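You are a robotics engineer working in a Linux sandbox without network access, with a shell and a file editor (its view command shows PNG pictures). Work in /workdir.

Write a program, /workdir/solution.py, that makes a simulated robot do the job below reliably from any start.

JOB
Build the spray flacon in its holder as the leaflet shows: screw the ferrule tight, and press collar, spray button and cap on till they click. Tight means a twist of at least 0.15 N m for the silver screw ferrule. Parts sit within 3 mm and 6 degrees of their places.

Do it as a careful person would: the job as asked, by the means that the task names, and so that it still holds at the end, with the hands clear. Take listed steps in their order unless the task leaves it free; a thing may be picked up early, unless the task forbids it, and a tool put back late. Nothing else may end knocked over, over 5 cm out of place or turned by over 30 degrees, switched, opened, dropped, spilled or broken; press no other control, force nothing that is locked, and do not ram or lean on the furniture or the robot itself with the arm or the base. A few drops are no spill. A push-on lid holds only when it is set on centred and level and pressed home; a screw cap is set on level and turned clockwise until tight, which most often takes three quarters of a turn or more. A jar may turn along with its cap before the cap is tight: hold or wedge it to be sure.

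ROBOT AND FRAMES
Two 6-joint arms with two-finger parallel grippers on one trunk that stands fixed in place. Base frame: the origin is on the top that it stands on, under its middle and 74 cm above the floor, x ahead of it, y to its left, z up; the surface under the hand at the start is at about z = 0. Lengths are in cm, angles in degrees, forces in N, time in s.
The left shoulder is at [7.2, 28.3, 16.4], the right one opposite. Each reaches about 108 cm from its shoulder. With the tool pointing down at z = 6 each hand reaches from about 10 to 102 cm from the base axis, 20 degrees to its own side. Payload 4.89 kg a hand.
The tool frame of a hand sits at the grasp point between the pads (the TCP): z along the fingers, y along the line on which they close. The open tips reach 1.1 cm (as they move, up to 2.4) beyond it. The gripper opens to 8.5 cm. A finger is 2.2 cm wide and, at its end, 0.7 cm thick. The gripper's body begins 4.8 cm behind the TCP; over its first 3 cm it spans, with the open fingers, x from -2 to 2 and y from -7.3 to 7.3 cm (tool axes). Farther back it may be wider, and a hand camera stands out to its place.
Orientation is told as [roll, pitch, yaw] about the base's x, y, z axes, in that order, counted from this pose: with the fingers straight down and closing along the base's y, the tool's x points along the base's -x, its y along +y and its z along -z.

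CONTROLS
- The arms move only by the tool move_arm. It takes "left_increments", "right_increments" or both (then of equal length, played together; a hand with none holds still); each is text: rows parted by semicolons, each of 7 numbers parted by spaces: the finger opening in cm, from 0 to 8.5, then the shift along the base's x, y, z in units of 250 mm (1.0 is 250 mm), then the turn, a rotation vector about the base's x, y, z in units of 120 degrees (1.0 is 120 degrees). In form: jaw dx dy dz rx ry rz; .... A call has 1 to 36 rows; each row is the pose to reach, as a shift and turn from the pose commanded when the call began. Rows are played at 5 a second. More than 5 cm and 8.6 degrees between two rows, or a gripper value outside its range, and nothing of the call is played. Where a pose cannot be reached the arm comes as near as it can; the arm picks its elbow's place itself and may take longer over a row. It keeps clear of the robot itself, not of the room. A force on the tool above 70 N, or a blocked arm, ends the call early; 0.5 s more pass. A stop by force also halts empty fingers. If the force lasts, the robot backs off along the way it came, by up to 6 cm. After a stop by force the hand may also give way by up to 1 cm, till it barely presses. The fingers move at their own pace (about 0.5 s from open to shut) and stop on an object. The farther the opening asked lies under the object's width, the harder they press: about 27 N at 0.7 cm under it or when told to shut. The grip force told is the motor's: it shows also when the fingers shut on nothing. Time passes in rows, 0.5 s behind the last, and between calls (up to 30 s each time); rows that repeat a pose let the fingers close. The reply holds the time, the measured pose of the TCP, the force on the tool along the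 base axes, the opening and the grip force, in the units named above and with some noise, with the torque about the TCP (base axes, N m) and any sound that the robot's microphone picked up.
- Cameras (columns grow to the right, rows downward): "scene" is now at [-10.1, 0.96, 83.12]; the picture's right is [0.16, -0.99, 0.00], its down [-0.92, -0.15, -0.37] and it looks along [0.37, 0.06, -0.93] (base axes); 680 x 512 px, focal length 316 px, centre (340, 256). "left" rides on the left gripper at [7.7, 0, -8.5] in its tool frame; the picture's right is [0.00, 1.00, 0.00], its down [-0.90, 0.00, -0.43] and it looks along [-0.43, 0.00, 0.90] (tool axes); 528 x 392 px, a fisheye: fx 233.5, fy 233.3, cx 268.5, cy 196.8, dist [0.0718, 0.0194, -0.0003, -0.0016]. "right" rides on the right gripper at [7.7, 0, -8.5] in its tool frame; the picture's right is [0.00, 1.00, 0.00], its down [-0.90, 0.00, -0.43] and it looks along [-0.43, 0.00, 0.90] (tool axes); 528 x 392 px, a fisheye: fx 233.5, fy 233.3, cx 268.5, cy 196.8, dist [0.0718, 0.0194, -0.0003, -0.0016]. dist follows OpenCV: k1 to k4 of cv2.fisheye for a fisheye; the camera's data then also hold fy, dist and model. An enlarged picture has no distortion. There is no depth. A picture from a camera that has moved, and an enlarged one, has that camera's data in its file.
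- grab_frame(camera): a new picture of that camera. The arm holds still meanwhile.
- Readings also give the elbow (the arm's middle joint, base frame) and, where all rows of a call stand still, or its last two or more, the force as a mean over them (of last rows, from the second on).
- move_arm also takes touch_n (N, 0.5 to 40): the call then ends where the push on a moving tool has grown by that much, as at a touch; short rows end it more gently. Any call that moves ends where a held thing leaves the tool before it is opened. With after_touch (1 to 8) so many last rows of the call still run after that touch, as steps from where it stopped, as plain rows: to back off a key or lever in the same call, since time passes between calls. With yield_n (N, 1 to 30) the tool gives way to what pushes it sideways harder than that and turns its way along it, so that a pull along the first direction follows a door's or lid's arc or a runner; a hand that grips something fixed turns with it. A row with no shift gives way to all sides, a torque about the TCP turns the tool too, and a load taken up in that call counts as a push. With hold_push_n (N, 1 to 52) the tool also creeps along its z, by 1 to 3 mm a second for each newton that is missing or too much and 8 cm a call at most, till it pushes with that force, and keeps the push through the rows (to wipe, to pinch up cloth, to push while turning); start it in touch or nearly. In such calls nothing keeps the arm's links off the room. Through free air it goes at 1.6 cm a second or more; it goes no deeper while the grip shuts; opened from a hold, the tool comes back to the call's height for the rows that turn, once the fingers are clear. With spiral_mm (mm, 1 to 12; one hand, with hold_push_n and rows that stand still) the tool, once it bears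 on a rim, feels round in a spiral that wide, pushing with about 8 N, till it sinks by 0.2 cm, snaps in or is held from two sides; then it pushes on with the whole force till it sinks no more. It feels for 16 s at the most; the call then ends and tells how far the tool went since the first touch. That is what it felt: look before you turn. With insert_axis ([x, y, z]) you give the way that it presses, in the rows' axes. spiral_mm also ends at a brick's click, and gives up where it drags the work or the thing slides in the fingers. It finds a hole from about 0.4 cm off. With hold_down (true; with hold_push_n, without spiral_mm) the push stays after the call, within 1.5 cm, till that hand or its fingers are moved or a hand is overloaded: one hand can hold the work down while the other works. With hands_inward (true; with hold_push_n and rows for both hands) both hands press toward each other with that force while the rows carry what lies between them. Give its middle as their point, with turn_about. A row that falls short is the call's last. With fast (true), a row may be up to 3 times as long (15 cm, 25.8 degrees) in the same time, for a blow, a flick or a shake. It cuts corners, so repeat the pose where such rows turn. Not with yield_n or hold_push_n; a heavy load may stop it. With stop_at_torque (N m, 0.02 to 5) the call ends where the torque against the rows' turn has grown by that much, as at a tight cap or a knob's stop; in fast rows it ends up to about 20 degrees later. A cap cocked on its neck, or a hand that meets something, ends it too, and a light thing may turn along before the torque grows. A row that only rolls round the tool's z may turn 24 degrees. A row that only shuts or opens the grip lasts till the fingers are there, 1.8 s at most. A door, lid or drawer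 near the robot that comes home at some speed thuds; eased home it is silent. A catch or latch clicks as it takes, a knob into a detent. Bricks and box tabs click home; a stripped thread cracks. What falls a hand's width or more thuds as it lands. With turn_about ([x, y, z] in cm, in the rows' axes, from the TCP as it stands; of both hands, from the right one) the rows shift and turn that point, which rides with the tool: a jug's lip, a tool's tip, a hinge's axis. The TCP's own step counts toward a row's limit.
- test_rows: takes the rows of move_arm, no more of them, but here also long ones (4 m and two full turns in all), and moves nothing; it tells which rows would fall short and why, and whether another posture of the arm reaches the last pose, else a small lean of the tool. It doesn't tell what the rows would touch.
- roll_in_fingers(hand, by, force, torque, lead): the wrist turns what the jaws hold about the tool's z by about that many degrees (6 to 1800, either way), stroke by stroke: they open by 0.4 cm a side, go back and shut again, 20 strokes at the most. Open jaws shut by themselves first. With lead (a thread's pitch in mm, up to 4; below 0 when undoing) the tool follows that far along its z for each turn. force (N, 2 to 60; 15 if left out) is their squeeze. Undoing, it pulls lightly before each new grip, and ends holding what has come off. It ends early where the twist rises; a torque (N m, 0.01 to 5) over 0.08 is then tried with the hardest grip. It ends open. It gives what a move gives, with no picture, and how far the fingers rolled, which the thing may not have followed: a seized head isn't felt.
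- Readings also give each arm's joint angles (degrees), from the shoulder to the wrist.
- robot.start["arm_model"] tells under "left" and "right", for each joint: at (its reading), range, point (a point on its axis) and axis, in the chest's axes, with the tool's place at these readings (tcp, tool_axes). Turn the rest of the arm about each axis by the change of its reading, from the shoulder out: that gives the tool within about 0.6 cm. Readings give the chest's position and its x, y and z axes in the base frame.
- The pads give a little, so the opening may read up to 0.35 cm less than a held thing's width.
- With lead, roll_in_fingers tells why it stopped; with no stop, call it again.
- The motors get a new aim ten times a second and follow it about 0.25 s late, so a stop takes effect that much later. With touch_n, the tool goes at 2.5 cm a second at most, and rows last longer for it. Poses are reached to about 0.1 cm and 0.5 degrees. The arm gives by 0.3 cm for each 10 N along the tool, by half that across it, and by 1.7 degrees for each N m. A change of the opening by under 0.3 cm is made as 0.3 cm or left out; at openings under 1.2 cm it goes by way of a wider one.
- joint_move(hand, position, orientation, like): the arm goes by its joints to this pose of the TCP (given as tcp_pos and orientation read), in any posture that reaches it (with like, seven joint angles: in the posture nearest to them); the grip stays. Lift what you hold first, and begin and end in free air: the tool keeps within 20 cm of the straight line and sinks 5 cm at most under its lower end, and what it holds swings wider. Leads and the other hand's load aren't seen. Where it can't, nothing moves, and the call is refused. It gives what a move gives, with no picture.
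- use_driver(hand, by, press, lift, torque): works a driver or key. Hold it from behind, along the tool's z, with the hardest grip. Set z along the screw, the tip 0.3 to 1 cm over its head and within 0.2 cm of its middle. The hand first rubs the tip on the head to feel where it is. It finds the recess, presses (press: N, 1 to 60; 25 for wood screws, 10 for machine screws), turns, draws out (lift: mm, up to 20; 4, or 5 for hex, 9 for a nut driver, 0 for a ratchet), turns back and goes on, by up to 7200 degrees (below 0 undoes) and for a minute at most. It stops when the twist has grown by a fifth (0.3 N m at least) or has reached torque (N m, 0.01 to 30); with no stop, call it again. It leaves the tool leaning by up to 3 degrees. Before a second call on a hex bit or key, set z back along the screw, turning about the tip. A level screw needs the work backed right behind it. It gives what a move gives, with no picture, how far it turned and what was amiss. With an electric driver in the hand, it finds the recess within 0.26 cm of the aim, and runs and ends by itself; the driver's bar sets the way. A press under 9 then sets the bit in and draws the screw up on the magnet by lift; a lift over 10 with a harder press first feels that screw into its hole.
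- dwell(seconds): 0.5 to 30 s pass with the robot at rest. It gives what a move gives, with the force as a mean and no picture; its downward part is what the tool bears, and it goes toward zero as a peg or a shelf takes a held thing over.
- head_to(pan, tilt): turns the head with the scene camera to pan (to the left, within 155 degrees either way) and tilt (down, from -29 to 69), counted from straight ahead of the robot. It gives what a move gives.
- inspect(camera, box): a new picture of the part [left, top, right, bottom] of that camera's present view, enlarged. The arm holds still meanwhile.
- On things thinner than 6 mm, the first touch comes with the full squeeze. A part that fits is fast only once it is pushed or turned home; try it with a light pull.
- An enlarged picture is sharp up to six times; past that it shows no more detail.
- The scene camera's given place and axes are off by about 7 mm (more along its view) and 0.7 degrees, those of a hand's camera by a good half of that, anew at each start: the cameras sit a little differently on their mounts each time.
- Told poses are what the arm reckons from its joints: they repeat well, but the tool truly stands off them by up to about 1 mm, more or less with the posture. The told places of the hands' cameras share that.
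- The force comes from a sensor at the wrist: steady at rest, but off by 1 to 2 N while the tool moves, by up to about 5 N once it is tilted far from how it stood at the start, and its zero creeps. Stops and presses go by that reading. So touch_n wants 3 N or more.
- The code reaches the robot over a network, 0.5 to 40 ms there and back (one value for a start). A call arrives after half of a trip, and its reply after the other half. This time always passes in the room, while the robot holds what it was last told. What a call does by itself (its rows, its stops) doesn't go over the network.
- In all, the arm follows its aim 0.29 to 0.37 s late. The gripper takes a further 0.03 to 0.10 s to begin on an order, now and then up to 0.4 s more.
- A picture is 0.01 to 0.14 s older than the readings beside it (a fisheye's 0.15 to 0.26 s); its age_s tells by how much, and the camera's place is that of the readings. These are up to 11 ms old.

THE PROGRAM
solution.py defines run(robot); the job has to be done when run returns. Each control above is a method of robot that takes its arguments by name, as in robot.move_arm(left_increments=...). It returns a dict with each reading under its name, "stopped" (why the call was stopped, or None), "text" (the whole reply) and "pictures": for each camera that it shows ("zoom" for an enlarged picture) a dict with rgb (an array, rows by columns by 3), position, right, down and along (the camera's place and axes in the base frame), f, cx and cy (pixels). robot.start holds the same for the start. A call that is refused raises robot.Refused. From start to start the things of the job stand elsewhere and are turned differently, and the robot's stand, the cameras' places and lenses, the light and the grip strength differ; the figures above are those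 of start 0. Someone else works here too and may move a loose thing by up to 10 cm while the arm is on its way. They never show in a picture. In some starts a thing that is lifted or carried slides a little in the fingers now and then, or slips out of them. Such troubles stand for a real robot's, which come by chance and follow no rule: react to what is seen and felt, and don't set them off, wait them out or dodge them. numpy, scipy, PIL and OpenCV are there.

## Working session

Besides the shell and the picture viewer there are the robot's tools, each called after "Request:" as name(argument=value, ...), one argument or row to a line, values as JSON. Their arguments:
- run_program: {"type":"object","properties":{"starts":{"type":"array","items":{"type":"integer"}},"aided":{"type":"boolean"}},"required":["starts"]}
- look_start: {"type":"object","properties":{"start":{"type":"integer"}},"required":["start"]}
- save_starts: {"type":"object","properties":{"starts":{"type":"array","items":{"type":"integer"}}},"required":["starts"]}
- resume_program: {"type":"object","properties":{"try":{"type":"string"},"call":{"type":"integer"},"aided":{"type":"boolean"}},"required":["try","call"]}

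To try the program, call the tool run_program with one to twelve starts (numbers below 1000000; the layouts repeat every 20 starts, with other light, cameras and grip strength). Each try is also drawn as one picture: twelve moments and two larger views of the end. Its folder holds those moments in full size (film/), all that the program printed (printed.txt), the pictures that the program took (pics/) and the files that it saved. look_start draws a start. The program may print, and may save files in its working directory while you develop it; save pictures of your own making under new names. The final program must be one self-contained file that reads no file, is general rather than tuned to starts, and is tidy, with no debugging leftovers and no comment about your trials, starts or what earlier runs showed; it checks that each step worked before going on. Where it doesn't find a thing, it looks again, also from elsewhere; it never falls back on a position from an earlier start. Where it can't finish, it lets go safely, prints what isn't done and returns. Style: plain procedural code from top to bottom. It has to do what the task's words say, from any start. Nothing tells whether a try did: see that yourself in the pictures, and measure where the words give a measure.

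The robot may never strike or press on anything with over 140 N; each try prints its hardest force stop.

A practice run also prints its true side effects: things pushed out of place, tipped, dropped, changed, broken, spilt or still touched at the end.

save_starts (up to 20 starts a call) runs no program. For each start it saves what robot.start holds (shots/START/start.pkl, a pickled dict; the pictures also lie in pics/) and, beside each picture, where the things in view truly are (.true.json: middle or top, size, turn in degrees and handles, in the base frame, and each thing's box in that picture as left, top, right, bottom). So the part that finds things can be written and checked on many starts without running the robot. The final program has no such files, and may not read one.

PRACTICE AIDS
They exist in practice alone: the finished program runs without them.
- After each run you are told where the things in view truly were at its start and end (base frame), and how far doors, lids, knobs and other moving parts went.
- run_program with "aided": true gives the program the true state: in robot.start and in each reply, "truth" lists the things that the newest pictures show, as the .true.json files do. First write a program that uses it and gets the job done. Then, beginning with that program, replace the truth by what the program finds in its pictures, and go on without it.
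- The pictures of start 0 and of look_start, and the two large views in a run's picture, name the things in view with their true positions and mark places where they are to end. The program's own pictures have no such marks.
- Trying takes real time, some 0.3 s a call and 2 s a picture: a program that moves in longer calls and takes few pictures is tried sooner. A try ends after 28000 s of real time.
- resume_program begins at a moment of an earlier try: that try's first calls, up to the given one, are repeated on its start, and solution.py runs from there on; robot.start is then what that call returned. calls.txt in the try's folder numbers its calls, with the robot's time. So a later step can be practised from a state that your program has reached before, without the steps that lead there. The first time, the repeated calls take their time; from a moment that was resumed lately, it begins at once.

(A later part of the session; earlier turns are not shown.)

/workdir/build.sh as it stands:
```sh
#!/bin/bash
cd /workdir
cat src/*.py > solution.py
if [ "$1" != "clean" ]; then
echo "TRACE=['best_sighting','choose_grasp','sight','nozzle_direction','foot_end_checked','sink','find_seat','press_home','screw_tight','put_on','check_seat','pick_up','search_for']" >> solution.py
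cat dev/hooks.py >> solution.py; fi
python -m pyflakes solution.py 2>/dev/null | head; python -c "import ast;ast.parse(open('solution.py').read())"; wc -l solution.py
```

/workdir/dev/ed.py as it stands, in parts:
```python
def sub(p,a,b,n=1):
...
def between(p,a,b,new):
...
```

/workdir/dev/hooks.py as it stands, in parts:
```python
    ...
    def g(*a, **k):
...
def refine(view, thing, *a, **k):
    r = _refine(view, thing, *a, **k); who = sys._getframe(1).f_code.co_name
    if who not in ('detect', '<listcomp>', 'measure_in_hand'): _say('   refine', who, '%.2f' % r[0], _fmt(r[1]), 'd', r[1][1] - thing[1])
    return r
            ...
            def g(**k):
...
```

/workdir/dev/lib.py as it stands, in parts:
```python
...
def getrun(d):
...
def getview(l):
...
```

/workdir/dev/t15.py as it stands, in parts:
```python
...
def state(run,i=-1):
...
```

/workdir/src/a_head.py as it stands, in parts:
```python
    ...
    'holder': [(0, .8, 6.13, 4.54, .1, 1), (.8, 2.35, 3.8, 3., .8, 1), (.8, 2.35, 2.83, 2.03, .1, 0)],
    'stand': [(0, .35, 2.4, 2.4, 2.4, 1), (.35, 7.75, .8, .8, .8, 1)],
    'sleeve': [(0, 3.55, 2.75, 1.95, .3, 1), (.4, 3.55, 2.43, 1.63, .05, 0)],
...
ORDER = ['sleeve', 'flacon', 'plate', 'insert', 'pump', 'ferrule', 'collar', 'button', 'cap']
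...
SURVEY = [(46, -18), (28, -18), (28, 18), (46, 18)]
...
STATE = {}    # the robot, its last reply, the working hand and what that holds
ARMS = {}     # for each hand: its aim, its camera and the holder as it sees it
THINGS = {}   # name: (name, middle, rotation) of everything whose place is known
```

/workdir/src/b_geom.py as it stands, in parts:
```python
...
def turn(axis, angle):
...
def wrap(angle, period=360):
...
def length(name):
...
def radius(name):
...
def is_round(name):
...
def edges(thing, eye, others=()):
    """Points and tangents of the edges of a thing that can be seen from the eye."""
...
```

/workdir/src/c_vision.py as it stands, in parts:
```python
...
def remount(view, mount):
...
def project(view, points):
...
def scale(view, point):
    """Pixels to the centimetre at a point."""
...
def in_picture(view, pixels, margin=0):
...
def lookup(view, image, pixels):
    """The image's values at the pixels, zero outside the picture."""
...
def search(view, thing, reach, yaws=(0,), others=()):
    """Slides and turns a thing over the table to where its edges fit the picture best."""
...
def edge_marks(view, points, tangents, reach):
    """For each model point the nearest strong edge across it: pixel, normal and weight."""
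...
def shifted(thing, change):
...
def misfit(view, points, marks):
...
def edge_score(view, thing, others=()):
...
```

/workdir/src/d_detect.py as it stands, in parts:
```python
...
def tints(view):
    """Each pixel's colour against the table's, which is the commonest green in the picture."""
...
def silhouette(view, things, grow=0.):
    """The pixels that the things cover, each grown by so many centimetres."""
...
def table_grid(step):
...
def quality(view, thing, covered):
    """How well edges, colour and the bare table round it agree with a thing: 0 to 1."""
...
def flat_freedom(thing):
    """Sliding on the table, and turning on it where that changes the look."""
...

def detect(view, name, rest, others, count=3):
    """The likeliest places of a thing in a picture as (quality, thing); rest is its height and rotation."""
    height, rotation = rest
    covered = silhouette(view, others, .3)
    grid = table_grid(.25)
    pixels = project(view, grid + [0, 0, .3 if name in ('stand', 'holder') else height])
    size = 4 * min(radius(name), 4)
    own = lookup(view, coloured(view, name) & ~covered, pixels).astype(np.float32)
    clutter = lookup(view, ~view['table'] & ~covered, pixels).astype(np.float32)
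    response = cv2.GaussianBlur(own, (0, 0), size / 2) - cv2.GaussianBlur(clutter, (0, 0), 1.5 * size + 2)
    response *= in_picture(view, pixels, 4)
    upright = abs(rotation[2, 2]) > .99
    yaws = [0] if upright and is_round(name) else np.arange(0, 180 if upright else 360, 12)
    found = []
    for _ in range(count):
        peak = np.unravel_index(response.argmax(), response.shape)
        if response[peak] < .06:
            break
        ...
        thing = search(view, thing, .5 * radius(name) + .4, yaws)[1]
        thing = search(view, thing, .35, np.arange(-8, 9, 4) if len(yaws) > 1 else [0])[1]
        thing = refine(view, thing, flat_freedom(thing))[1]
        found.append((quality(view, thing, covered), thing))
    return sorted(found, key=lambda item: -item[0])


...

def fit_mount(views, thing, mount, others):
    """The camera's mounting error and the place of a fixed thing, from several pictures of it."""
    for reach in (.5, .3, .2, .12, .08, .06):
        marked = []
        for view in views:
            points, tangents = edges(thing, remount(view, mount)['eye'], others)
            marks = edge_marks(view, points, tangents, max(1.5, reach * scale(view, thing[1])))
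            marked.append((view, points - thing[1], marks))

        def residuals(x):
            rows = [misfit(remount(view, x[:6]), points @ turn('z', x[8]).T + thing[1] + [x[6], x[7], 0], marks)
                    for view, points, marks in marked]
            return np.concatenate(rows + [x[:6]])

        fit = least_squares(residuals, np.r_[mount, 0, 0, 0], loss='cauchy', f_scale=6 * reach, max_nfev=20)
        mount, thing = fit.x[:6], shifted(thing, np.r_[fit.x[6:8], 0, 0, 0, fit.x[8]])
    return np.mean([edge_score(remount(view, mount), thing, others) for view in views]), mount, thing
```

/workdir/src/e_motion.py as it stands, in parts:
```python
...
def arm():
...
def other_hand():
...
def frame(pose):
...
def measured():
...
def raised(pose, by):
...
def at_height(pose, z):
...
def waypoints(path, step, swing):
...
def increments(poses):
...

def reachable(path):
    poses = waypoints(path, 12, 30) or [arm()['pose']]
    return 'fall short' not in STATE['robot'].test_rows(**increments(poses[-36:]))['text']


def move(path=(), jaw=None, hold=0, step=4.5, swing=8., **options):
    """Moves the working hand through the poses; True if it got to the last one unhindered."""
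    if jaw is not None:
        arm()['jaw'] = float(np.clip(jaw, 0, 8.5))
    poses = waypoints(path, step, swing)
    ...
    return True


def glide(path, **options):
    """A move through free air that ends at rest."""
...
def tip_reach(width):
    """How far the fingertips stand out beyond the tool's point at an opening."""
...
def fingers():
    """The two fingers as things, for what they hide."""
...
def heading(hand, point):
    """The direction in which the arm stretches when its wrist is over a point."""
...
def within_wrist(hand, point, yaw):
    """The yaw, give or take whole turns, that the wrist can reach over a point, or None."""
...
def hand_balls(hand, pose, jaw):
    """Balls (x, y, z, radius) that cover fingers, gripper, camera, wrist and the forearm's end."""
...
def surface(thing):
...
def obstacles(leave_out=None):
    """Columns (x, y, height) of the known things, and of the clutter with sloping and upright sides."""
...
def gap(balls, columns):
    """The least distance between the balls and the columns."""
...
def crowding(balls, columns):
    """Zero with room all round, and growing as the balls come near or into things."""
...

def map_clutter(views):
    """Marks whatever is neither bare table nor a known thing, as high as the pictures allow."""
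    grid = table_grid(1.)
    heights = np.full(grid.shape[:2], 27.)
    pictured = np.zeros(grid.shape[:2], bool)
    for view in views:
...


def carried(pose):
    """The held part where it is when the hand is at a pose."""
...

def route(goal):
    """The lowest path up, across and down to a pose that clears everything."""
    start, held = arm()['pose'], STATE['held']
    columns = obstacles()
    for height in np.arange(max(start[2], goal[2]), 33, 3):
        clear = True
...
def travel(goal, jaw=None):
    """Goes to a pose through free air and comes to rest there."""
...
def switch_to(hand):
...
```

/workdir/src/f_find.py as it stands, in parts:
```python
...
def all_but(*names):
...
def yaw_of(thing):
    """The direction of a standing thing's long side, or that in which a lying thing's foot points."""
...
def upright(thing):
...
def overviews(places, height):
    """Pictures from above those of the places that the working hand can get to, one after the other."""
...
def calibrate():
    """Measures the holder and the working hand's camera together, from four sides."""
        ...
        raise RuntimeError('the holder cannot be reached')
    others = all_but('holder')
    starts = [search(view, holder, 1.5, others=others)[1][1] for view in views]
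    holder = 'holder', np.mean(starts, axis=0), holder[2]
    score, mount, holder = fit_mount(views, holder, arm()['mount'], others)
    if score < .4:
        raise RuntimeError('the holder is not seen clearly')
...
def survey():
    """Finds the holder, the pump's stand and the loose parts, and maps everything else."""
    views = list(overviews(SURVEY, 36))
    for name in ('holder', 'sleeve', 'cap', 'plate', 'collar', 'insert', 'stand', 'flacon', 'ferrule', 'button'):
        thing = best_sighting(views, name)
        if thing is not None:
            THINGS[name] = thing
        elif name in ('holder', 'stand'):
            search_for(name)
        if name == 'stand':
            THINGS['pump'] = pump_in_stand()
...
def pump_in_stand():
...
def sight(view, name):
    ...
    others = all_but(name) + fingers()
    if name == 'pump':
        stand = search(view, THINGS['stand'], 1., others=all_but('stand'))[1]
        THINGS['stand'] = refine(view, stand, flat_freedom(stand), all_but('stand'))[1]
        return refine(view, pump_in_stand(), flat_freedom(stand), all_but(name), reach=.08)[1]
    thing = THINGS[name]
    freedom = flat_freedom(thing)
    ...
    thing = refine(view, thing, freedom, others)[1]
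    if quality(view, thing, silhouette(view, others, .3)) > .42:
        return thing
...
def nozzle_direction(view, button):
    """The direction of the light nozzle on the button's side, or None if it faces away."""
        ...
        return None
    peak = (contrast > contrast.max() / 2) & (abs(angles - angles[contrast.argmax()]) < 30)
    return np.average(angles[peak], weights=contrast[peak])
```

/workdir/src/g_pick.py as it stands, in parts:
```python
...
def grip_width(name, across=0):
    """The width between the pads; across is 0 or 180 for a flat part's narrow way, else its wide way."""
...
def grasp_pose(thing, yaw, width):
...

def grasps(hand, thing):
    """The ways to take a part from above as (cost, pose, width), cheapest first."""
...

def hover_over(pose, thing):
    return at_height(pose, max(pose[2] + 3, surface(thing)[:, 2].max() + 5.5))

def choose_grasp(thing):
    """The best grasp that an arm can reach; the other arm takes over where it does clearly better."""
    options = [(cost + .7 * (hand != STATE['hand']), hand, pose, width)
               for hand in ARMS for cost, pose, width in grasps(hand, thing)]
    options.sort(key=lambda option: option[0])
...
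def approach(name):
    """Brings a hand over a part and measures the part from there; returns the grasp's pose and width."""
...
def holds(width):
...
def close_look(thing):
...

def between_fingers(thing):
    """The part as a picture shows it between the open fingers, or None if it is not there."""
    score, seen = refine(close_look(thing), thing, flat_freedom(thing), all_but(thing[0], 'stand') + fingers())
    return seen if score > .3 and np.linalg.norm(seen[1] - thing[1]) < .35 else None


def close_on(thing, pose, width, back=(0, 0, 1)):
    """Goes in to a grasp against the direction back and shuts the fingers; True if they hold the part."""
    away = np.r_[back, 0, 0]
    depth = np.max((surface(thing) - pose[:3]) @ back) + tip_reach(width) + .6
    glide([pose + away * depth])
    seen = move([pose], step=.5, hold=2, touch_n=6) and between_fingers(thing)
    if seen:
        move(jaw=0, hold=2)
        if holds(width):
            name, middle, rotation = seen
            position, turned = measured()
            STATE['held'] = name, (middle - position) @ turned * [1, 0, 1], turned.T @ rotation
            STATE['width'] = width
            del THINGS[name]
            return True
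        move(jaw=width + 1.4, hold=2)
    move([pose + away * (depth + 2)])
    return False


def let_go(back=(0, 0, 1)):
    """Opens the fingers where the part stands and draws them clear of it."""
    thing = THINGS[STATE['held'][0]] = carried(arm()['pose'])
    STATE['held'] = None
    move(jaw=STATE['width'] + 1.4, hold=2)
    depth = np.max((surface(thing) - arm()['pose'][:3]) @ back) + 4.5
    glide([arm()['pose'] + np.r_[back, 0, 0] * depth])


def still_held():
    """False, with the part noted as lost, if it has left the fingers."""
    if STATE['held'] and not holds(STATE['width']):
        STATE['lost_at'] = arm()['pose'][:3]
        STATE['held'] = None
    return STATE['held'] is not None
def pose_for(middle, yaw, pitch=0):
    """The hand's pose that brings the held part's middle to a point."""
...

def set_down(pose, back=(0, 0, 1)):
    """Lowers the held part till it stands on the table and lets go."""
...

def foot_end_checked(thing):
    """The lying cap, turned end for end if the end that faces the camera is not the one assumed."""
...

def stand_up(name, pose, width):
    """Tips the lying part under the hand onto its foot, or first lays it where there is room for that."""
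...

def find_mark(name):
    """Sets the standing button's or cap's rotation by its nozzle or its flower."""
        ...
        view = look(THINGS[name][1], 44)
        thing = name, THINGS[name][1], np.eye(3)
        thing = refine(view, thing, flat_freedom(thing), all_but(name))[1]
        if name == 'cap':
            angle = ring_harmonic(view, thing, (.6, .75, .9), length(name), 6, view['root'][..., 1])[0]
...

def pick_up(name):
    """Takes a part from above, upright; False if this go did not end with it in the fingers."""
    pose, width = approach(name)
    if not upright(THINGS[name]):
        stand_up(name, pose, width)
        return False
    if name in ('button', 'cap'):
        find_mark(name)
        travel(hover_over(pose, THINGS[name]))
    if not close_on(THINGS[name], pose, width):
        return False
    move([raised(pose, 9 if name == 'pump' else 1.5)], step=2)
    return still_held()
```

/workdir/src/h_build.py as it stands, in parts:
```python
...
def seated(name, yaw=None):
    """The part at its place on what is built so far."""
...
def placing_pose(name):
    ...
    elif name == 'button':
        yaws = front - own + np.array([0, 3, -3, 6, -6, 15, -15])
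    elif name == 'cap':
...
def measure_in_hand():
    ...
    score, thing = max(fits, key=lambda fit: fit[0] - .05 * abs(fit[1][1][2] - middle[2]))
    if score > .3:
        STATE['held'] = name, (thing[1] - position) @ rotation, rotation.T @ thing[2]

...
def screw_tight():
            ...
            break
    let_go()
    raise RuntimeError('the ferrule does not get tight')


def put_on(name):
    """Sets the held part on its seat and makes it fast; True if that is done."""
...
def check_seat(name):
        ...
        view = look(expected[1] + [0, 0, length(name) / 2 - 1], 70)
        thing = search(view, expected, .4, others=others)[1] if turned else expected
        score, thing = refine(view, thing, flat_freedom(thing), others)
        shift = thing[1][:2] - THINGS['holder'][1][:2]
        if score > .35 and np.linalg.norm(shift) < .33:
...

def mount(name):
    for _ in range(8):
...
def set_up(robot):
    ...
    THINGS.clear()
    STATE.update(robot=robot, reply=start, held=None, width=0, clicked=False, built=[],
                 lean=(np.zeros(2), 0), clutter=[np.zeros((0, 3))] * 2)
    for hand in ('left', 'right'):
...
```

```bash
cd /workdir && cp -r src dev/src_019 && cat > /tmp/e1.py <<'E'
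exec(open('dev/ed.py').read())
sub('src/a_head.py',"'stand': [(0, .35, 2.4, 2.4, 2.4, 1), (.35, 7.75, .8, .8, .8, 1)]","'stand': [(0, .25, 2.37, 2.37, 2.37, 1), (.25, 7.75, .8, .8, .8, 1)]")
s=open('src/d_detect.py').read()
s=s[:s.index('def fit_mount')]+'''def fit_mount(views, thing, mount, others):
    """The camera's mounting error and the place of a fixed thing, from several pictures of it."""
    sightings = [locate(view, search(view, thing, 2., others=others)[1], .4, others)[1] for view in views]
    thing = thing[0], np.mean([seen[1] for seen in sightings], axis=0), thing[2]
    for reach in (.2, .2, .12, .08, .06):
        marked = []
        for view, seen in zip(views, sightings):
            points, tangents = edges(seen, remount(view, mount)['eye'], others)
            marks = edge_marks(view, points, tangents, max(1.5, reach * scale(view, thing[1])))
            marked.append((view, (points - seen[1]) @ seen[2], marks))

        def residuals(x):
            _, middle, rotation = shifted(thing, [x[6], x[7], 0, 0, 0, x[8]])
            rows = np.concatenate([misfit(remount(view, x[:6]), points @ rotation.T + middle, marks)
                                   for view, points, marks in marked]) / (6 * reach)
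            return np.r_[6 * reach * np.sign(rows) * np.sqrt(np.log1p(rows ** 2)), 3 * x[:6]]

        x = least_squares(residuals, np.r_[mount, 0, 0, 0], max_nfev=30).x
        mount, thing = x[:6], shifted(thing, [x[6], x[7], 0, 0, 0, x[8]])
        sightings = [thing] * len(views)
    return np.mean([edge_score(remount(view, mount), thing, others) for view in views]), mount, thing
'''
s=s.replace('''def detect(view, name''','''def locate(view, thing, reach, others):
    """The fit and exact place of a thing that is within reach of where it is expected."""
    freedom = flat_freedom(thing)
    thing = search(view, thing, reach, (-6, -3, 0, 3, 6) if len(freedom) > 2 else (0,), others)[1]
    return refine(view, thing, freedom, others)


def detect(view, name''')
s=s.replace('''        thing = search(view, thing, .35, np.arange(-8, 9, 4) if len(yaws) > 1 else [0])[1]
        thing = refine(view, thing, flat_freedom(thing))[1]
''','''        thing = locate(view, thing, .35, ())[1]
''')
open('src/d_detect.py','w').write(s)

sub('src/f_find.py','''    others = all_but('holder')
    starts = [search(view, holder, 1.5, others=others)[1][1] for view in views]
    holder = 'holder', np.mean(starts, axis=0), holder[2]
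    score, mount, holder = fit_mount(views, holder, arm()['mount'], others)
''','''    score, mount, holder = fit_mount(views, holder, arm()['mount'], all_but('holder'))
''')
between('src/f_find.py',"    if name == 'pump':\n        stand = search","    if quality(view, thing",'''    if name == 'pump':
        THINGS['stand'] = locate(view, THINGS['stand'], 1., all_but('stand'))[1]
        return locate(view, pump_in_stand(), .6, all_but(name) + fingers())[1]
    thing = locate(view, THINGS[name], .8, others)[1]
''')
sub('src/f_find.py','''    peak = (contrast > contrast.max() / 2) & (abs(angles - angles[contrast.argmax()]) < 30)
    return np.average(angles[peak], weights=contrast[peak])''','''    peak = (contrast > contrast.max() / 2) & (abs(angles - angles[contrast.argmax()]) < 30)
    angle = np.average(angles[peak], weights=contrast[peak])
    return angle if abs(angle - angles.mean()) < 52 else None''')
E
cat dev/ed.py; python /tmp/e1.py; cat > dev/t17.py <<'E'
exec(open('/workdir/dev/lib.py').read())
for run in sys.argv[1].split(','):
    L=getrun(run); C=[l for l in L if l['who']=='calibrate']
    for k in (0,4):
        G=C[k:k+4]
        if len(G)<4: continue
        V=[remount(getview(l),np.zeros(6)) for l in G]; t0=time.time()
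        s,m,h=fit_mount(V,G[0]['things']['holder'],np.zeros(6),[t for n,t in G[0]['things'].items() if n!='holder'])
        print(run,G[0]['hand'],'%.2f'%s,np.round(m,2),h[1][:2],'%.1f'%yaw_of(h),'%.1fs'%(time.time()-t0))
E
python dev/t17.py 018_start41,018_start42,019_start42,018_start43,019_start43,019_start44,019_start45,019_start46,019_start47
```

```text
def sub(p,a,b,n=1):
    p='/workdir/'+p; s=open(p).read(); assert s.count(a)>=1,(p,a); open(p,'w').write(s.replace(a,b) if n==0 else s.replace(a,b,n))
def between(p,a,b,new):
    p='/workdir/'+p; s=open(p).read(); i=s.index(a); j=s.index(b,i) if b else len(s); open(p,'w').write(s[:i]+new+s[j:])
018_start41 right 0.83 [ 0.01  0.08  0.2  -0.01 -0.28 -0.37] [32.945  6.537] 89.9 1.2s
018_start41 left 0.80 [ 0.18 -0.08  0.36 -0.21 -0.13 -0.48] [32.973  6.491] 90.0 1.6s
018_start42 right 0.81 [ 0.22 -0.28 -0.26  0.08 -0.02 -0.19] [28.048 -3.521] 90.3 1.1s
019_start42 right 0.82 [ 0.25 -0.29 -0.24  0.05 -0.06  0.06] [28.058 -3.51 ] 90.0 1.1s
019_start42 left 0.80 [ 0.22 -0.05 -0.08  0.17 -0.16  0.18] [28.013 -3.55 ] 89.9 1.6s
018_start43 right 0.80 [ 0.06  0.06 -0.04 -0.03  0.21 -0.01] [27.962  6.549] 90.0 1.1s
018_start43 left 0.80 [ 0.08  0.09  0.19 -0.3   0.25 -0.06] [27.904  6.487] 89.9 1.5s
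019_start43 right 0.81 [ 0.11  0.04 -0.03 -0.05  0.09  0.06] [27.945  6.546] 89.9 1.1s
019_start43 left 0.82 [ 0.03  0.11  0.2  -0.32  0.37 -0.04] [27.909  6.505] 89.9 1.4s
019_start44 right 0.81 [-0.13  0.07  0.29 -0.33  0.14 -0.34] [27.974 -3.453] 90.0 1.1s
019_start44 left 0.81 [-0.08 -0.33 -0.04  0.49 -0.23  0.19] [28.092 -3.573] 90.1 1.5s
019_start45 right 0.79 [ 0.27 -0.64 -1.01  0.29 -0.35  0.01] [22.948  1.499] 90.0 1.3s
019_start45 left 0.80 [-0.06  0.42  0.18  0.46 -0.07  0.25] [23.005  1.503] 90.0 1.5s
019_start46 right 0.83 [ 0.   -0.39 -0.73 -0.17  0.2  -0.05] [38.019 -3.535] 89.9 1.1s
019_start46 left 0.84 [-0.11 -0.18 -0.83 -0.04 -0.47 -0.41] [38.036 -3.529] 90.2 1.6s
019_start47 right 0.81 [ 0.03 -0.35 -0.5   0.17  0.49 -0.29] [37.983  1.503] 90.2 1.0s
019_start47 left 0.81 [ 0.02 -0.02 -0.26  0.11 -0.07 -0.15] [37.961  1.563] 90.2 1.4s
```

```bash
cd /workdir && cat > /tmp/e2.py <<'E'
exec(open('dev/ed.py').read())
M='src/e_motion.py'; P='src/g_pick.py'; F='src/f_find.py'; B='src/h_build.py'
between(M,'def reachable(path)','def move(','''def reachable(path):
    poses = waypoints(path, 12, 30) or [arm()['pose']]
    try:
        return 'fall short' not in STATE['robot'].test_rows(**increments(poses[-36:]))['text']
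    except STATE['robot'].Refused:
        return False


''')
between(M,'def map_clutter','def carried','''def map_clutter():
    """Marks whatever is neither bare table nor a known thing, as high as the pictures allow."""
    grid = table_grid(1.)
    heights = np.full(grid.shape[:2], 27.)
    pictured = np.zeros(grid.shape[:2], bool)
    for view in STATE['overviews']:
        tints(view)
        view['free'] = view.get('free', view['table']) | silhouette(view, THINGS.values(), .5)
        free = cv2.medianBlur(view['free'].astype(np.uint8), 5)
        pictured |= in_picture(view, project(view, grid))
        for z in range(0, 27, 2):
            heights = np.where(lookup(view, free, project(view, grid + [0, 0, z])), np.minimum(heights, z), heights)
    heights *= pictured
    sloping = np.minimum(heights, 2.8 * distance_transform_edt(heights > 0))
    STATE['clutter'] = [np.c_[grid[heights > 0][:, :2], h[heights > 0]] for h in (sloping, heights)]


def free_places(room):
    """Places on the table with nothing within so many centimetres."""
    columns = obstacles()
    return [np.array([x, y]) for x in range(16, 49, 4) for y in range(-34, 35, 4)
            if min(gap(np.array([[x, y, 0, room]]), c) for c in columns) > 0]


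''')
sub(M,'''def route(goal):
    """The lowest path up, across and down to a pose that clears everything."""
    start, held = arm()['pose'], STATE['held']
''','''def route(goal, start=None):
    """The lowest path up, across and down to a pose that clears everything."""
    start, held = arm()['pose'] if start is None else start, STATE['held']
''')
sub(F,'''    views = list(overviews(SURVEY, 36))
''','''    views = STATE['overviews'] = list(overviews(SURVEY, 36))
''')
sub(F,'''            map_clutter(views)
            calibrate()
            views = [remount(view, arm()['mount']) for view in views]
    map_clutter(views)
''','''            map_clutter()
            calibrate()
            for view in views:
                remount(view, arm()['mount'])
    map_clutter()
''')
sub(F,'''                THINGS[name] = thing
                return
''','''                THINGS[name] = thing
                map_clutter()
                return
''')

between(P,'def grasps(','def hover_over','''def grasps(hand, thing, final_turn):
    """The ways to take a part from above as (cost, pose, width); final_turn is the turn it must be given."""
    name = thing[0]
    columns = obstacles(name)
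    if is_round(name) and upright(thing):
        ways = [(yaw, grip_width(name), 0) for yaw in range(0, 360, 15)]
    else:
        ways = [(yaw_of(thing) + across, grip_width(name, across), .8 * (across % 180 > 0))
                for across in ((0, 90, 180, 270) if upright(thing) else (0, 180))]
    stretch = np.linalg.norm(thing[1][:2] - ARMS[hand]['base'])
    options = []
    for yaw, width, cost in ways:
        if final_turn is not None:
            cost += abs(wrap(yaw + final_turn)) / 300
            cost += 9 * (abs(wrap(yaw + final_turn - heading(hand, THINGS['holder'][1]))) > 155)
        yaw = within_wrist(hand, thing[1], yaw)
        if yaw is not None:
            pose = grasp_pose(thing, yaw, width)
            cost += crowding(hand_balls(hand, pose, width + 1.4), columns) + 2 * (not 24 < stretch < 84)
            options.append((cost + abs(yaw - ARMS[hand]['pose'][3]) / 1000, pose, width))
    return options


''')
sub(P,"def choose_grasp(thing):","def choose_grasp(thing, final_turn=None):")
sub(P,"in grasps(hand, thing)]","in grasps(hand, thing, final_turn)]")
between(P,'def between_fingers','def still_held','''def between_fingers(thing):
    """The part as a picture shows it between the open fingers, or None if it is not there."""
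    score, seen = locate(close_look(thing), thing, .3, all_but(thing[0]) + fingers())
    return seen if score > .3 and np.linalg.norm(seen[1] - thing[1]) < .4 else None


def close_on(thing, pose, width):
    """Goes down to a grasp and shuts the fingers; True if they hold the part."""
    travel(hover_over(pose, thing), jaw=width + 1.4)
    glide([at_height(pose, surface(thing)[:, 2].max() + tip_reach(width) + .6)])
    seen = move([pose], step=.5, hold=2, touch_n=6) and between_fingers(thing)
    if seen:
        move(jaw=0, hold=2)
        if holds(width):
            name, middle, rotation = seen
            position, turned = measured()
            STATE['held'] = name, (middle - position) @ turned * [1, 0, 1], turned.T @ rotation
            STATE['width'] = width
            del THINGS[name]
            return True
        move(jaw=width + 1.4, hold=2)
    move([hover_over(pose, thing)])
    return False


def let_go():
    """Opens the fingers where the part stands and lifts them clear of it."""
    thing = THINGS[STATE['held'][0]] = carried(arm()['pose'])
    STATE['held'] = None
    move(jaw=STATE['width'] + 1.4, hold=2)
    glide([at_height(arm()['pose'], surface(thing)[:, 2].max() + 4.5)])


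''')
between(P,'def set_down','def foot_end_checked','''def set_down(pose):
    """Lowers the held part till it rests on the table, and lets go."""
    pose = raised(pose, -surface(carried(pose))[:, 2].min())
    if travel(raised(pose, 1)) and still_held():
        move([raised(pose, -.3)], step=.3, touch_n=4)
        let_go()


# ---------------------------------------------------------------- standing a lying part up

def slanted(hand, name, point, yaw, pitch, columns):
    """The hand aslant with its pads at a point, as (cost, pose)."""
    width, along = grip_width(name), frame([0, 0, 0, yaw, pitch])[1][:, 2]
    wrist = point - 24 * along
    yaw = within_wrist(hand, wrist, yaw)
    if yaw is None:
        return np.inf, None
    pose = np.r_[point - (tip_reach(width) - 1.2) * along, yaw, pitch]
    awkward = max(0, abs(np.linalg.norm(wrist[:2] - ARMS[hand]['base']) - 50) - 18) / 20
    return crowding(hand_balls(hand, pose, width + 1.4), columns) + awkward, pose


def slanted_grasps(hand, thing, columns):
    """Ways to take a lying part aslant, as (cost, pose, the pitch at which it then stands upright)."""
    name, middle, rotation = thing
    point = middle + .15 * length(name) * rotation[:, 2]
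    return [(*slanted(hand, name, point, yaw_of(thing) + across, pitch, columns), after)
            for across, pitch, after in ((0, -30, 60), (180, 60, -30))]


def standing_poses(hand, name, grasp, pitch, columns):
    """The poses with room to set a part on its foot at that pitch, those nearest to the grasp first."""
    ways = [slanted(hand, name, np.r_[place, .65 * length(name)], yaw, pitch, columns)
            for place in free_places(6) for yaw in range(0, 360, 30)]
    ways = [(cost + np.linalg.norm((pose - grasp) * [1, 1, 0, .3, 0]) / 200, pose) for cost, pose in ways if cost < .6]
    return [pose for _, pose in sorted(ways, key=lambda way: way[0])]


''')
between(P,'def stand_up','def find_mark','''def tip_up(hand, thing):
    """Takes a lying part aslant and sets it on its foot; False if that hand has no room for it."""
    name = thing[0]
    columns = obstacles(name)
    for cost, grasp, pitch in sorted(slanted_grasps(hand, thing, columns), key=lambda way: way[0]):
        ends = standing_poses(hand, name, grasp, pitch, columns) if cost < .6 else []
        if ends:
            switch_to(hand)
        way_in = route(hover_over(grasp, thing)) + [grasp] if ends else []
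        for end in ends[:20] if ends and reachable(way_in) else []:
            if reachable(way_in + route(end, raised(grasp, 4))):
                if close_on(thing, grasp, grip_width(name)):
                    move([raised(grasp, 4)], step=2)
                    if still_held():
                        set_down(end)
                return True
    return False


def lay_in_the_open(thing):
    """Carries a lying part to where a slanted hand has most room."""
    name, middle, rotation = thing
    pose, width = choose_grasp(thing)
    hand, columns = STATE['hand'], obstacles(name)
    options = []
    for place in free_places(6):
        for turned in range(0, 360, 30):
            laid = name, np.r_[place, middle[2]], turn('z', turned) @ rotation
            yaw = within_wrist(hand, place, pose[3] + turned)
            if yaw is not None and np.linalg.norm(place - middle[:2]) > 3:
                goal = grasp_pose(laid, yaw, width)
                cost = slanted_grasps(hand, laid, columns)[0][0] + crowding(hand_balls(hand, goal, width + 1.4), columns)
                options.append((cost + abs(np.linalg.norm(place - arm()['base']) - 50) / 100, goal))
    options.sort(key=lambda option: option[0])
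    goal = next((goal for _, goal in options[:20] if reachable(route(goal))), None)
    if goal is None:
        raise RuntimeError('there is no room to stand the %s up' % name)
    if close_on(thing, pose, width):
        move([raised(pose, 1.5)], step=2)
        if still_held():
            set_down(goal)


def stand_up(name):
    thing = THINGS[name] = foot_end_checked(THINGS[name])
    if not any(tip_up(hand, thing) for hand in (STATE['hand'], other_hand())):
        lay_in_the_open(thing)


''')
between(P,'def pick_up',None,'''def pick_up(name):
    """Takes a part from above, upright; False if this go did not end with it in the fingers."""
    pose, width = approach(name)
    if not upright(THINGS[name]):
        stand_up(name)
        return False
    if name in ('button', 'cap'):
        find_mark(name)
    if name == 'button':
        pose, width = choose_grasp(THINGS[name], 180 - yaw_of(THINGS[name]))
    if not close_on(THINGS[name], pose, width):
        return False
    move([raised(pose, 9 if name == 'pump' else 1.5)], step=2)
    return still_held()
''')
sub(P,'''        thing = name, THINGS[name][1], np.eye(3)
        thing = refine(view, thing, flat_freedom(thing), all_but(name))[1]
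''','''        thing = locate(view, (name, THINGS[name][1], np.eye(3)), .3, all_but(name))[1]
''')
sub(P,'''        let_go()


# ----''','''        let_go()
        THINGS[name] = at_rest(THINGS[name])


# ----''')
sub(P,'''def set_down(pose):
    """Lowers the held part till it rests on the table, and lets go."""
''','''def at_rest(thing):
    """A nearly upright or nearly lying part as it settles on the table."""
    name, middle, _ = thing
    height, rotation = (length(name) / 2, np.eye(3)) if upright(thing) else (radius(name), turn('y', -90))
    return name, np.r_[middle[:2], height], turn('z', yaw_of(thing)) @ rotation


def set_down(pose):
    """Lowers the held part till it rests on the table, and lets go."""
    name = STATE['held'][0]
''')
sub(P,'''        STATE['lost_at'] = arm()['pose'][:3]
''','')
sub(P,'"""False, with the part noted as lost, if it has left the fingers."""','"""False if the part has left the fingers."""')
between(B,'    columns = obstacles()\n    poses = [pose_for(np.array([x, y','def mount(','''    poses = [pose_for(np.r_[place, length(name) / 2], 0) for room in (9, 6, 4) for place in free_places(room)]
    set_down(next((pose for pose in poses if reachable(route(pose))), poses[0]))


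''')
sub(B,'''    if score > .3:
        STATE['held']''','''    nozzle = nozzle_direction(view, thing) if name == 'button' else None
    if nozzle is not None and abs(wrap(nozzle - yaw_of(thing))) < 20:
        thing = name, thing[1], turn('z', nozzle)
    if score > .3:
        STATE['held']''')
sub(B,"np.array([0, 3, -3, 6, -6, 15, -15])","np.array([0, 4, -4, 15, -15])")
sub(B,'''        thing = search(view, expected, .4, others=others)[1] if turned else expected
        score, thing = refine(view, thing, flat_freedom(thing), others)
''','''        score, thing = locate(view, expected, .25, others)
''')
sub(B,"built=[],\n","built=[], overviews=[],\n")
sub('build.sh',"'search_for']","'search_for','tip_up','lay_in_the_open','between_fingers']")
E
python /tmp/e2.py; ./build.sh; sed -i "s/if who not in ('detect', '<listcomp>', 'measure_in_hand')/who = sys._getframe(2).f_code.co_name if who == 'locate' else who\n    if who not in ('detect', '<listcomp>', 'measure_in_hand', 'between_fingers_')/" dev/hooks.py; ./build.sh; grep -n "who" dev/hooks.py
```

```text
1431 solution.py
1432 solution.py
34:    LOG.append(dict(who=sys._getframe(2 if sys._getframe(1).f_code.co_name == 'close_look' else 1).f_code.co_name, told=v['told'], f=v['f'], centre=v['centre'], mount=arm()['mount'], hand=STATE['hand'], tool=measured(), width=float(reading('grip_width')),
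36:    _say('look #%d' % (len(LOG) - 1), LOG[-1]['who'])
40:    r = _refine(view, thing, *a, **k); who = sys._getframe(1).f_code.co_name
41:    who = sys._getframe(2).f_code.co_name if who == 'locate' else who
42:    if who not in ('detect', '<listcomp>', 'measure_in_hand', 'between_fingers_'): _say('   refine', who, '%.2f' % r[0], _fmt(r[1]), 'd', r[1][1] - thing[1])
```

```bash
cd /workdir && cat > /tmp/e3.py <<'E'
exec(open('dev/ed.py').read())
P='src/g_pick.py'
between(P,'        if ends:\n','def lay_in_the_open','''        if not ends:
            continue
        switch_to(hand)
        way_in = route(hover_over(grasp, thing)) + [grasp]
        if not reachable(way_in):
            continue
        end = next((end for end in ends[:20] if reachable(way_in + route(end, raised(grasp, 4)))), None)
        if end is not None:
            carry_to(thing, grasp, grip_width(name), end)
            return True
    return False


''')
sub(P,'''    if close_on(thing, pose, width):
        move([raised(pose, 1.5)], step=2)
        if still_held():
            set_down(goal)
''','''    carry_to(thing, pose, width, goal)
''')
sub(P,'''# ---------------------------------------------------------------- standing a lying part up
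''','''def carry_to(thing, grasp, width, goal):
    if close_on(thing, grasp, width):
        move([raised(grasp, 4)], step=2)
        if still_held():
            set_down(goal)


# ---------------------------------------------------------------- standing a lying part up
''')
sub(P,'''    travel(hover_over(pose, thing), jaw=width + 1.4)
    glide([at_height(pose, surface(thing)[:, 2].max() + tip_reach(width) + .6)])
    seen = move([pose], step=.5, hold=2, touch_n=6) and between_fingers(thing)
''','''    arrived = travel(at_height(pose, surface(thing)[:, 2].max() + tip_reach(width) + .6), jaw=width + 1.4)
    seen = arrived and move([pose], step=.5, hold=2, touch_n=6) and between_fingers(thing)
''')
sub(P,'''    move([hover_over(pose, thing)])
    return False''','''    move([hover_over(arm()['pose'], thing)])
    return False''')
E
python /tmp/e3.py; ./build.sh; cat > dev/t18.py <<'E'
exec(open('/workdir/dev/t15.py').read().split("if __name__")[0])
for run in sys.argv[1].split(','):
    state(run,12); th=THINGS['cap']
    for n in ORDER[:-1]:
        THINGS[n]=seated(n)
    C=obstacles('cap')
    for hand in ARMS:
        G=slanted_grasps(hand,th,C); t0=time.time()
        print(run,hand,th[1][:2].round(),[round(g[0],2) for g in G],[len(standing_poses(hand,'cap',np.zeros(5),p,C)) for p in (60,-30)],'%.1f'%(time.time()-t0))
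E
python dev/t18.py 018_start41,019_start42,019_start43,019_start44,019_start45,019_start46,019_start47
```

```text
1435 solution.py
018_start41 left [ 36. -17.] [np.float64(0.43), np.float64(0.82)] [205, 412] 6.7
018_start41 right [ 36. -17.] [np.float64(12.48), np.float64(14.19)] [295, 464] 5.3
019_start42 left [ 29. -41.] [np.float64(7.6), np.float64(17.07)] [149, 314] 4.5
019_start42 right [ 29. -41.] [np.float64(7.24), np.float64(20.54)] [134, 312] 5.0
019_start43 left [17.  7.] [inf, np.float64(6.15)] [86, 325] 4.3
019_start43 right [17.  7.] [np.float64(1.3), np.float64(6.15)] [124, 299] 5.7
019_start44 left [ 36. -23.] [np.float64(2.04), np.float64(3.55)] [148, 317] 4.4
019_start44 right [ 36. -23.] [np.float64(0.09), np.float64(0.03)] [170, 349] 5.7
019_start45 left [ 12. -32.] [np.float64(7.87), np.float64(7.47)] [45, 187] 5.7
019_start45 right [ 12. -32.] [inf, np.float64(12.58)] [58, 166] 4.8
019_start46 left [21. -4.] [inf, np.float64(0.05)] [298, 522] 6.5
019_start46 right [21. -4.] [0.0, 0.0] [405, 597] 6.4
019_start47 left [28.  7.] [np.float64(10.42), np.float64(11.62)] [368, 629] 7.2
019_start47 right [28.  7.] [0.0, np.float64(0.28)] [448, 622] 7.3
```

Request:
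run_program(
  starts=[48,49,50,51,52,53],
  aided=true,
)

```text
start 48: the program ran to its end; ended at 427 s after 257 calls; force stops 0; side effects: none; picture: runs/020_start48/film.png
truly, at the start (base frame, cm): leather sleeve middle [11.4, 26.1, 1.8], turned -83.0 degrees; square flacon middle [38.0, 30.5, 4.5], turned 120.0 degrees; gold shoulder plate middle [34.5, 40.7, 0.6], turned -53.0 degrees; blue neck insert middle [21.7, 18.7, 0.8], turned -126.0 degrees; dip tube pump middle [47.0, 25.5, 5.8], turned -90.0 degrees; silver screw ferrule middle [30.3, -5.5, 1.3], turned -169.0 degrees; gold collar middle [56.2, -7.1, 1.6], turned -169.0 degrees; black spray button middle [49.1, 6.0, 0.7], turned -156.0 degrees; walnut cap middle [28.2, 17.0, 1.9], turned -146.0 degrees; flacon leaflet middle [64.2, 22.0, 13.3], turned -90.0 degrees; red hose coupling middle [42.9, 63.5, 0.8], turned -90.0 degrees; red hose coupling middle [42.9, 53.5, 0.8], turned -90.0 degrees; blue hose coupling middle [42.9, 71.5, 0.8], turned -90.0 degrees
truly, at the end (base frame, cm): leather sleeve middle [38.0, 11.5, 2.6], turned -91.0 degrees; square flacon middle [38.0, 11.6, 5.7], turned 89.0 degrees; gold shoulder plate middle [38.0, 11.6, 8.1], turned -91.0 degrees; blue neck insert middle [38.0, 11.5, 10.0], turned -126.0 degrees; dip tube pump middle [38.0, 11.5, 7.7], turned -88.0 degrees; gold collar middle [38.0, 11.6, 10.3], turned -168.0 degrees; black spray button middle [38.0, 11.5, 12.9], turned -89.0 degrees; walnut cap middle [38.0, 11.6, 11.8], turned -151.0 degrees; flacon leaflet middle [64.2, 22.0, 13.3], turned -90.0 degrees
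The flacon is built. real 869 cpu 46

start 49: the program ran to its end; ended at 260 s after 187 calls; force stops 0; side effects: none; picture: runs/020_start49/film.png
truly, at the start (base frame, cm): leather sleeve middle [33.1, -7.9, 1.8], turned 91.0 degrees; square flacon middle [42.9, 20.7, 4.5], turned -48.0 degrees; gold shoulder plate middle [10.6, -0.9, 0.6], turned 142.0 degrees; blue neck insert middle [20.8, 3.8, 0.8], turned -80.0 degrees; dip tube pump middle [32.0, 5.5, 5.8], turned -90.0 degrees; silver screw ferrule middle [6.1, -9.0, 1.3], turned -61.0 degrees; gold collar middle [4.4, -21.1, 1.6], turned 46.0 degrees; black spray button middle [33.2, -17.9, 0.7], turned -165.0 degrees; walnut cap middle [17.9, -23.0, 1.9], turned -72.0 degrees; flacon leaflet middle [48.7, -7.9, 13.3], turned -92.0 degrees
truly, at the end (base frame, cm): leather sleeve middle [23.0, -8.5, 2.6], turned 90.0 degrees; square flacon middle [23.1, -8.4, 5.7], turned -89.0 degrees; gold shoulder plate middle [23.1, -8.4, 8.1], turned -89.0 degrees; blue neck insert middle [23.1, -8.4, 10.0], turned -77.0 degrees; dip tube pump middle [32.0, 5.5, 5.8], turned -93.0 degrees; silver screw ferrule middle [6.1, -9.0, 1.3], turned -61.0 degrees; gold collar middle [4.4, -21.1, 1.6], turned 46.0 degrees; black spray button middle [33.2, -17.9, 0.7], turned -165.0 degrees; walnut cap middle [17.9, -23.0, 1.9], turned -72.0 degrees; flacon leaflet middle [48.7, -7.9, 13.3], turned -92.0 degrees
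Stopped: the pump is not to be found.
Not mounted: pump, ferrule, collar, button, cap. real 566 cpu 33

start 50: the program ran to its end; ended at 360 s after 213 calls; force stops 0; side effects: none; picture: runs/020_start50/film.png
truly, at the start (base frame, cm): leather sleeve middle [40.8, 13.0, 1.8], turned 6.0 degrees; square flacon middle [24.5, -6.9, 4.5], turned 172.0 degrees; gold shoulder plate middle [29.3, 11.5, 0.6], turned -122.0 degrees; blue neck insert middle [49.2, 28.1, 0.8], turned 174.0 degrees; dip tube pump middle [47.0, 15.5, 5.8], turned -90.0 degrees; silver screw ferrule middle [48.8, -2.7, 1.3], turned 152.0 degrees; gold collar middle [18.1, -14.8, 1.6], turned 47.0 degrees; black spray button middle [29.3, -23.4, 0.7], turned -122.0 degrees; walnut cap middle [20.1, 2.7, 1.9], turned -89.0 degrees; flacon leaflet middle [63.9, -4.4, 13.3], turned -85.0 degrees; red hose coupling middle [42.9, 43.5, 0.8], turned -90.0 degrees; red hose coupling middle [42.9, 53.5, 0.8], turned -90.0 degrees; blue hose coupling middle [42.9, 61.5, 0.8], turned -90.0 degrees
truly, at the end (base frame, cm): leather sleeve middle [38.0, 1.5, 2.6], turned 89.0 degrees; square flacon middle [38.0, 1.5, 5.7], turned 89.0 degrees; gold shoulder plate middle [38.1, 1.5, 8.1], turned -91.0 degrees; blue neck insert middle [38.0, 1.5, 10.0], turned 174.0 degrees; dip tube pump middle [38.0, 1.5, 7.7], turned -94.0 degrees; silver screw ferrule middle [38.0, 1.5, 10.4], turned -61.0 degrees; gold collar middle [38.0, 1.5, 10.3], turned 47.0 degrees; walnut cap middle [38.0, 1.5, 11.8], turned -89.0 degrees; flacon leaflet middle [63.9, -4.4, 13.3], turned -85.0 degrees
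The flacon is built. real 825 cpu 33

start 51: the program ran to its end; ended at 172 s after 123 calls; force stops 0; side effects: none; picture: runs/020_start51/film.png
truly, at the start (base frame, cm): leather sleeve middle [26.7, -6.2, 1.8], turned 56.0 degrees; square flacon middle [49.5, 27.3, 4.5], turned -28.0 degrees; gold shoulder plate middle [28.8, 17.6, 0.6], turned 26.0 degrees; blue neck insert middle [31.8, -13.0, 0.8], turned -172.0 degrees; dip tube pump middle [47.0, 15.5, 5.8], turned -90.0 degrees; silver screw ferrule middle [15.0, 16.0, 1.3], turned 155.0 degrees; gold collar middle [24.8, 9.8, 1.6], turned 131.0 degrees; black spray button middle [31.7, 11.5, 0.7], turned -89.0 degrees; walnut cap middle [29.7, -22.9, 1.9], turned 100.0 degrees; flacon leaflet middle [53.6, -10.3, 13.3], turned -101.0 degrees; red hose coupling middle [42.9, 43.5, 0.8], turned -90.0 degrees; red hose coupling middle [42.9, 53.5, 0.8], turned -90.0 degrees
truly, at the end (base frame, cm): leather sleeve middle [38.0, 1.5, 2.6], turned 90.0 degrees; square flacon middle [38.0, 1.5, 5.7], turned -92.0 degrees; gold shoulder plate middle [31.9, 7.3, 1.6], turned 13.0 degrees; blue neck insert middle [31.8, -13.0, 0.8], turned -172.0 degrees; dip tube pump middle [47.0, 15.5, 5.8], turned -90.0 degrees; silver screw ferrule middle [15.0, 16.0, 1.3], turned 155.0 degrees; gold collar middle [24.8, 9.8, 1.6], turned 131.0 degrees; black spray button middle [32.9, 8.2, 0.7], turned -43.0 degrees; walnut cap middle [29.7, -22.9, 1.9], turned 100.0 degrees; flacon leaflet middle [53.6, -10.3, 13.3], turned -101.0 degrees; red hose coupling middle [42.9, 43.5, 0.8], turned -90.0 degrees
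Stopped: the plate does not go on.
Not mounted: plate, insert, pump, ferrule, collar, button, cap. real 335 cpu 21

start 52: the program ran to its end; ended at 469 s after 252 calls; force stops 0; side effects: none; picture: runs/020_start52/film.png
truly, at the start (base frame, cm): leather sleeve middle [26.8, 19.3, 1.8], turned -24.0 degrees; square flacon middle [41.4, -0.8, 4.5], turned -44.0 degrees; gold shoulder plate middle [35.2, 32.4, 0.6], turned 159.0 degrees; blue neck insert middle [14.8, 19.3, 0.8], turned -160.0 degrees; dip tube pump middle [47.0, 25.5, 5.8], turned -90.0 degrees; silver screw ferrule middle [29.7, 9.3, 1.3], turned -80.0 degrees; gold collar middle [17.9, -14.9, 1.6], turned 132.0 degrees; black spray button middle [46.5, 10.2, 0.7], turned 162.0 degrees; walnut cap middle [49.6, -2.8, 1.9], turned 140.0 degrees; flacon leaflet middle [65.3, 10.3, 13.3], turned -90.0 degrees; red hose coupling middle [42.9, 53.5, 0.8], turned -90.0 degrees; red hose coupling middle [42.9, 63.5, 0.8], turned -90.0 degrees; blue hose coupling middle [42.9, 71.5, 0.8], turned -90.0 degrees
truly, at the end (base frame, cm): leather sleeve middle [38.0, 11.5, 2.6], turned -90.0 degrees; square flacon middle [38.0, 11.5, 5.7], turned -90.0 degrees; gold shoulder plate middle [38.0, 11.5, 8.1], turned 90.0 degrees; blue neck insert middle [38.0, 11.5, 10.0], turned -162.0 degrees; dip tube pump middle [38.0, 11.6, 7.7], turned -91.0 degrees; silver screw ferrule middle [38.0, 11.5, 10.4], turned 150.0 degrees; gold collar middle [38.0, 11.5, 10.3], turned 133.0 degrees; black spray button middle [38.0, 11.6, 12.9], turned -87.0 degrees; walnut cap middle [38.0, 11.5, 11.8], turned -147.0 degrees; flacon leaflet middle [65.3, 10.3, 13.3], turned -90.0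 degrees
The flacon is built. real 948 cpu 49

start 53: the program ran to its end; ended at 327 s after 189 calls; force stops 0; side effects: none; picture: runs/020_start53/film.png
truly, at the start (base frame, cm): leather sleeve middle [25.6, -20.8, 1.8], turned 110.0 degrees; square flacon middle [23.1, 12.2, 4.5], turned 80.0 degrees; gold shoulder plate middle [10.4, -2.2, 0.6], turned 104.0 degrees; blue neck insert middle [29.4, 16.7, 0.8], turned -93.0 degrees; dip tube pump middle [42.0, 5.5, 5.8], turned -90.0 degrees; silver screw ferrule middle [32.0, -31.2, 1.3], turned 78.0 degrees; gold collar middle [26.2, 2.5, 1.6], turned -133.0 degrees; black spray button middle [25.4, -34.1, 0.7], turned 150.0 degrees; walnut cap middle [25.8, -40.6, 1.9], turned -63.0 degrees; flacon leaflet middle [57.8, -0.3, 13.3], turned -91.0 degrees; red hose coupling middle [37.9, 33.5, 0.8], turned -90.0 degrees
truly, at the end (base frame, cm): leather sleeve middle [33.0, -8.5, 2.6], turned 90.0 degrees; square flacon middle [33.0, -8.5, 5.7], turned 89.0 degrees; gold shoulder plate middle [33.0, -8.5, 8.1], turned 89.0 degrees; blue neck insert middle [33.0, -8.5, 10.0], turned -108.0 degrees; dip tube pump middle [33.1, -8.5, 7.7], turned -90.0 degrees; silver screw ferrule middle [33.0, -8.5, 10.4], turned -71.0 degrees; gold collar middle [33.0, -8.5, 10.3], turned -132.0 degrees; black spray button middle [33.1, -8.5, 12.9], turned -92.0 degrees; walnut cap middle [25.8, -40.6, 1.9], turned -63.0 degrees
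Stopped: the cap is out of reach.
Not mounted: cap. real 771 cpu 28
```

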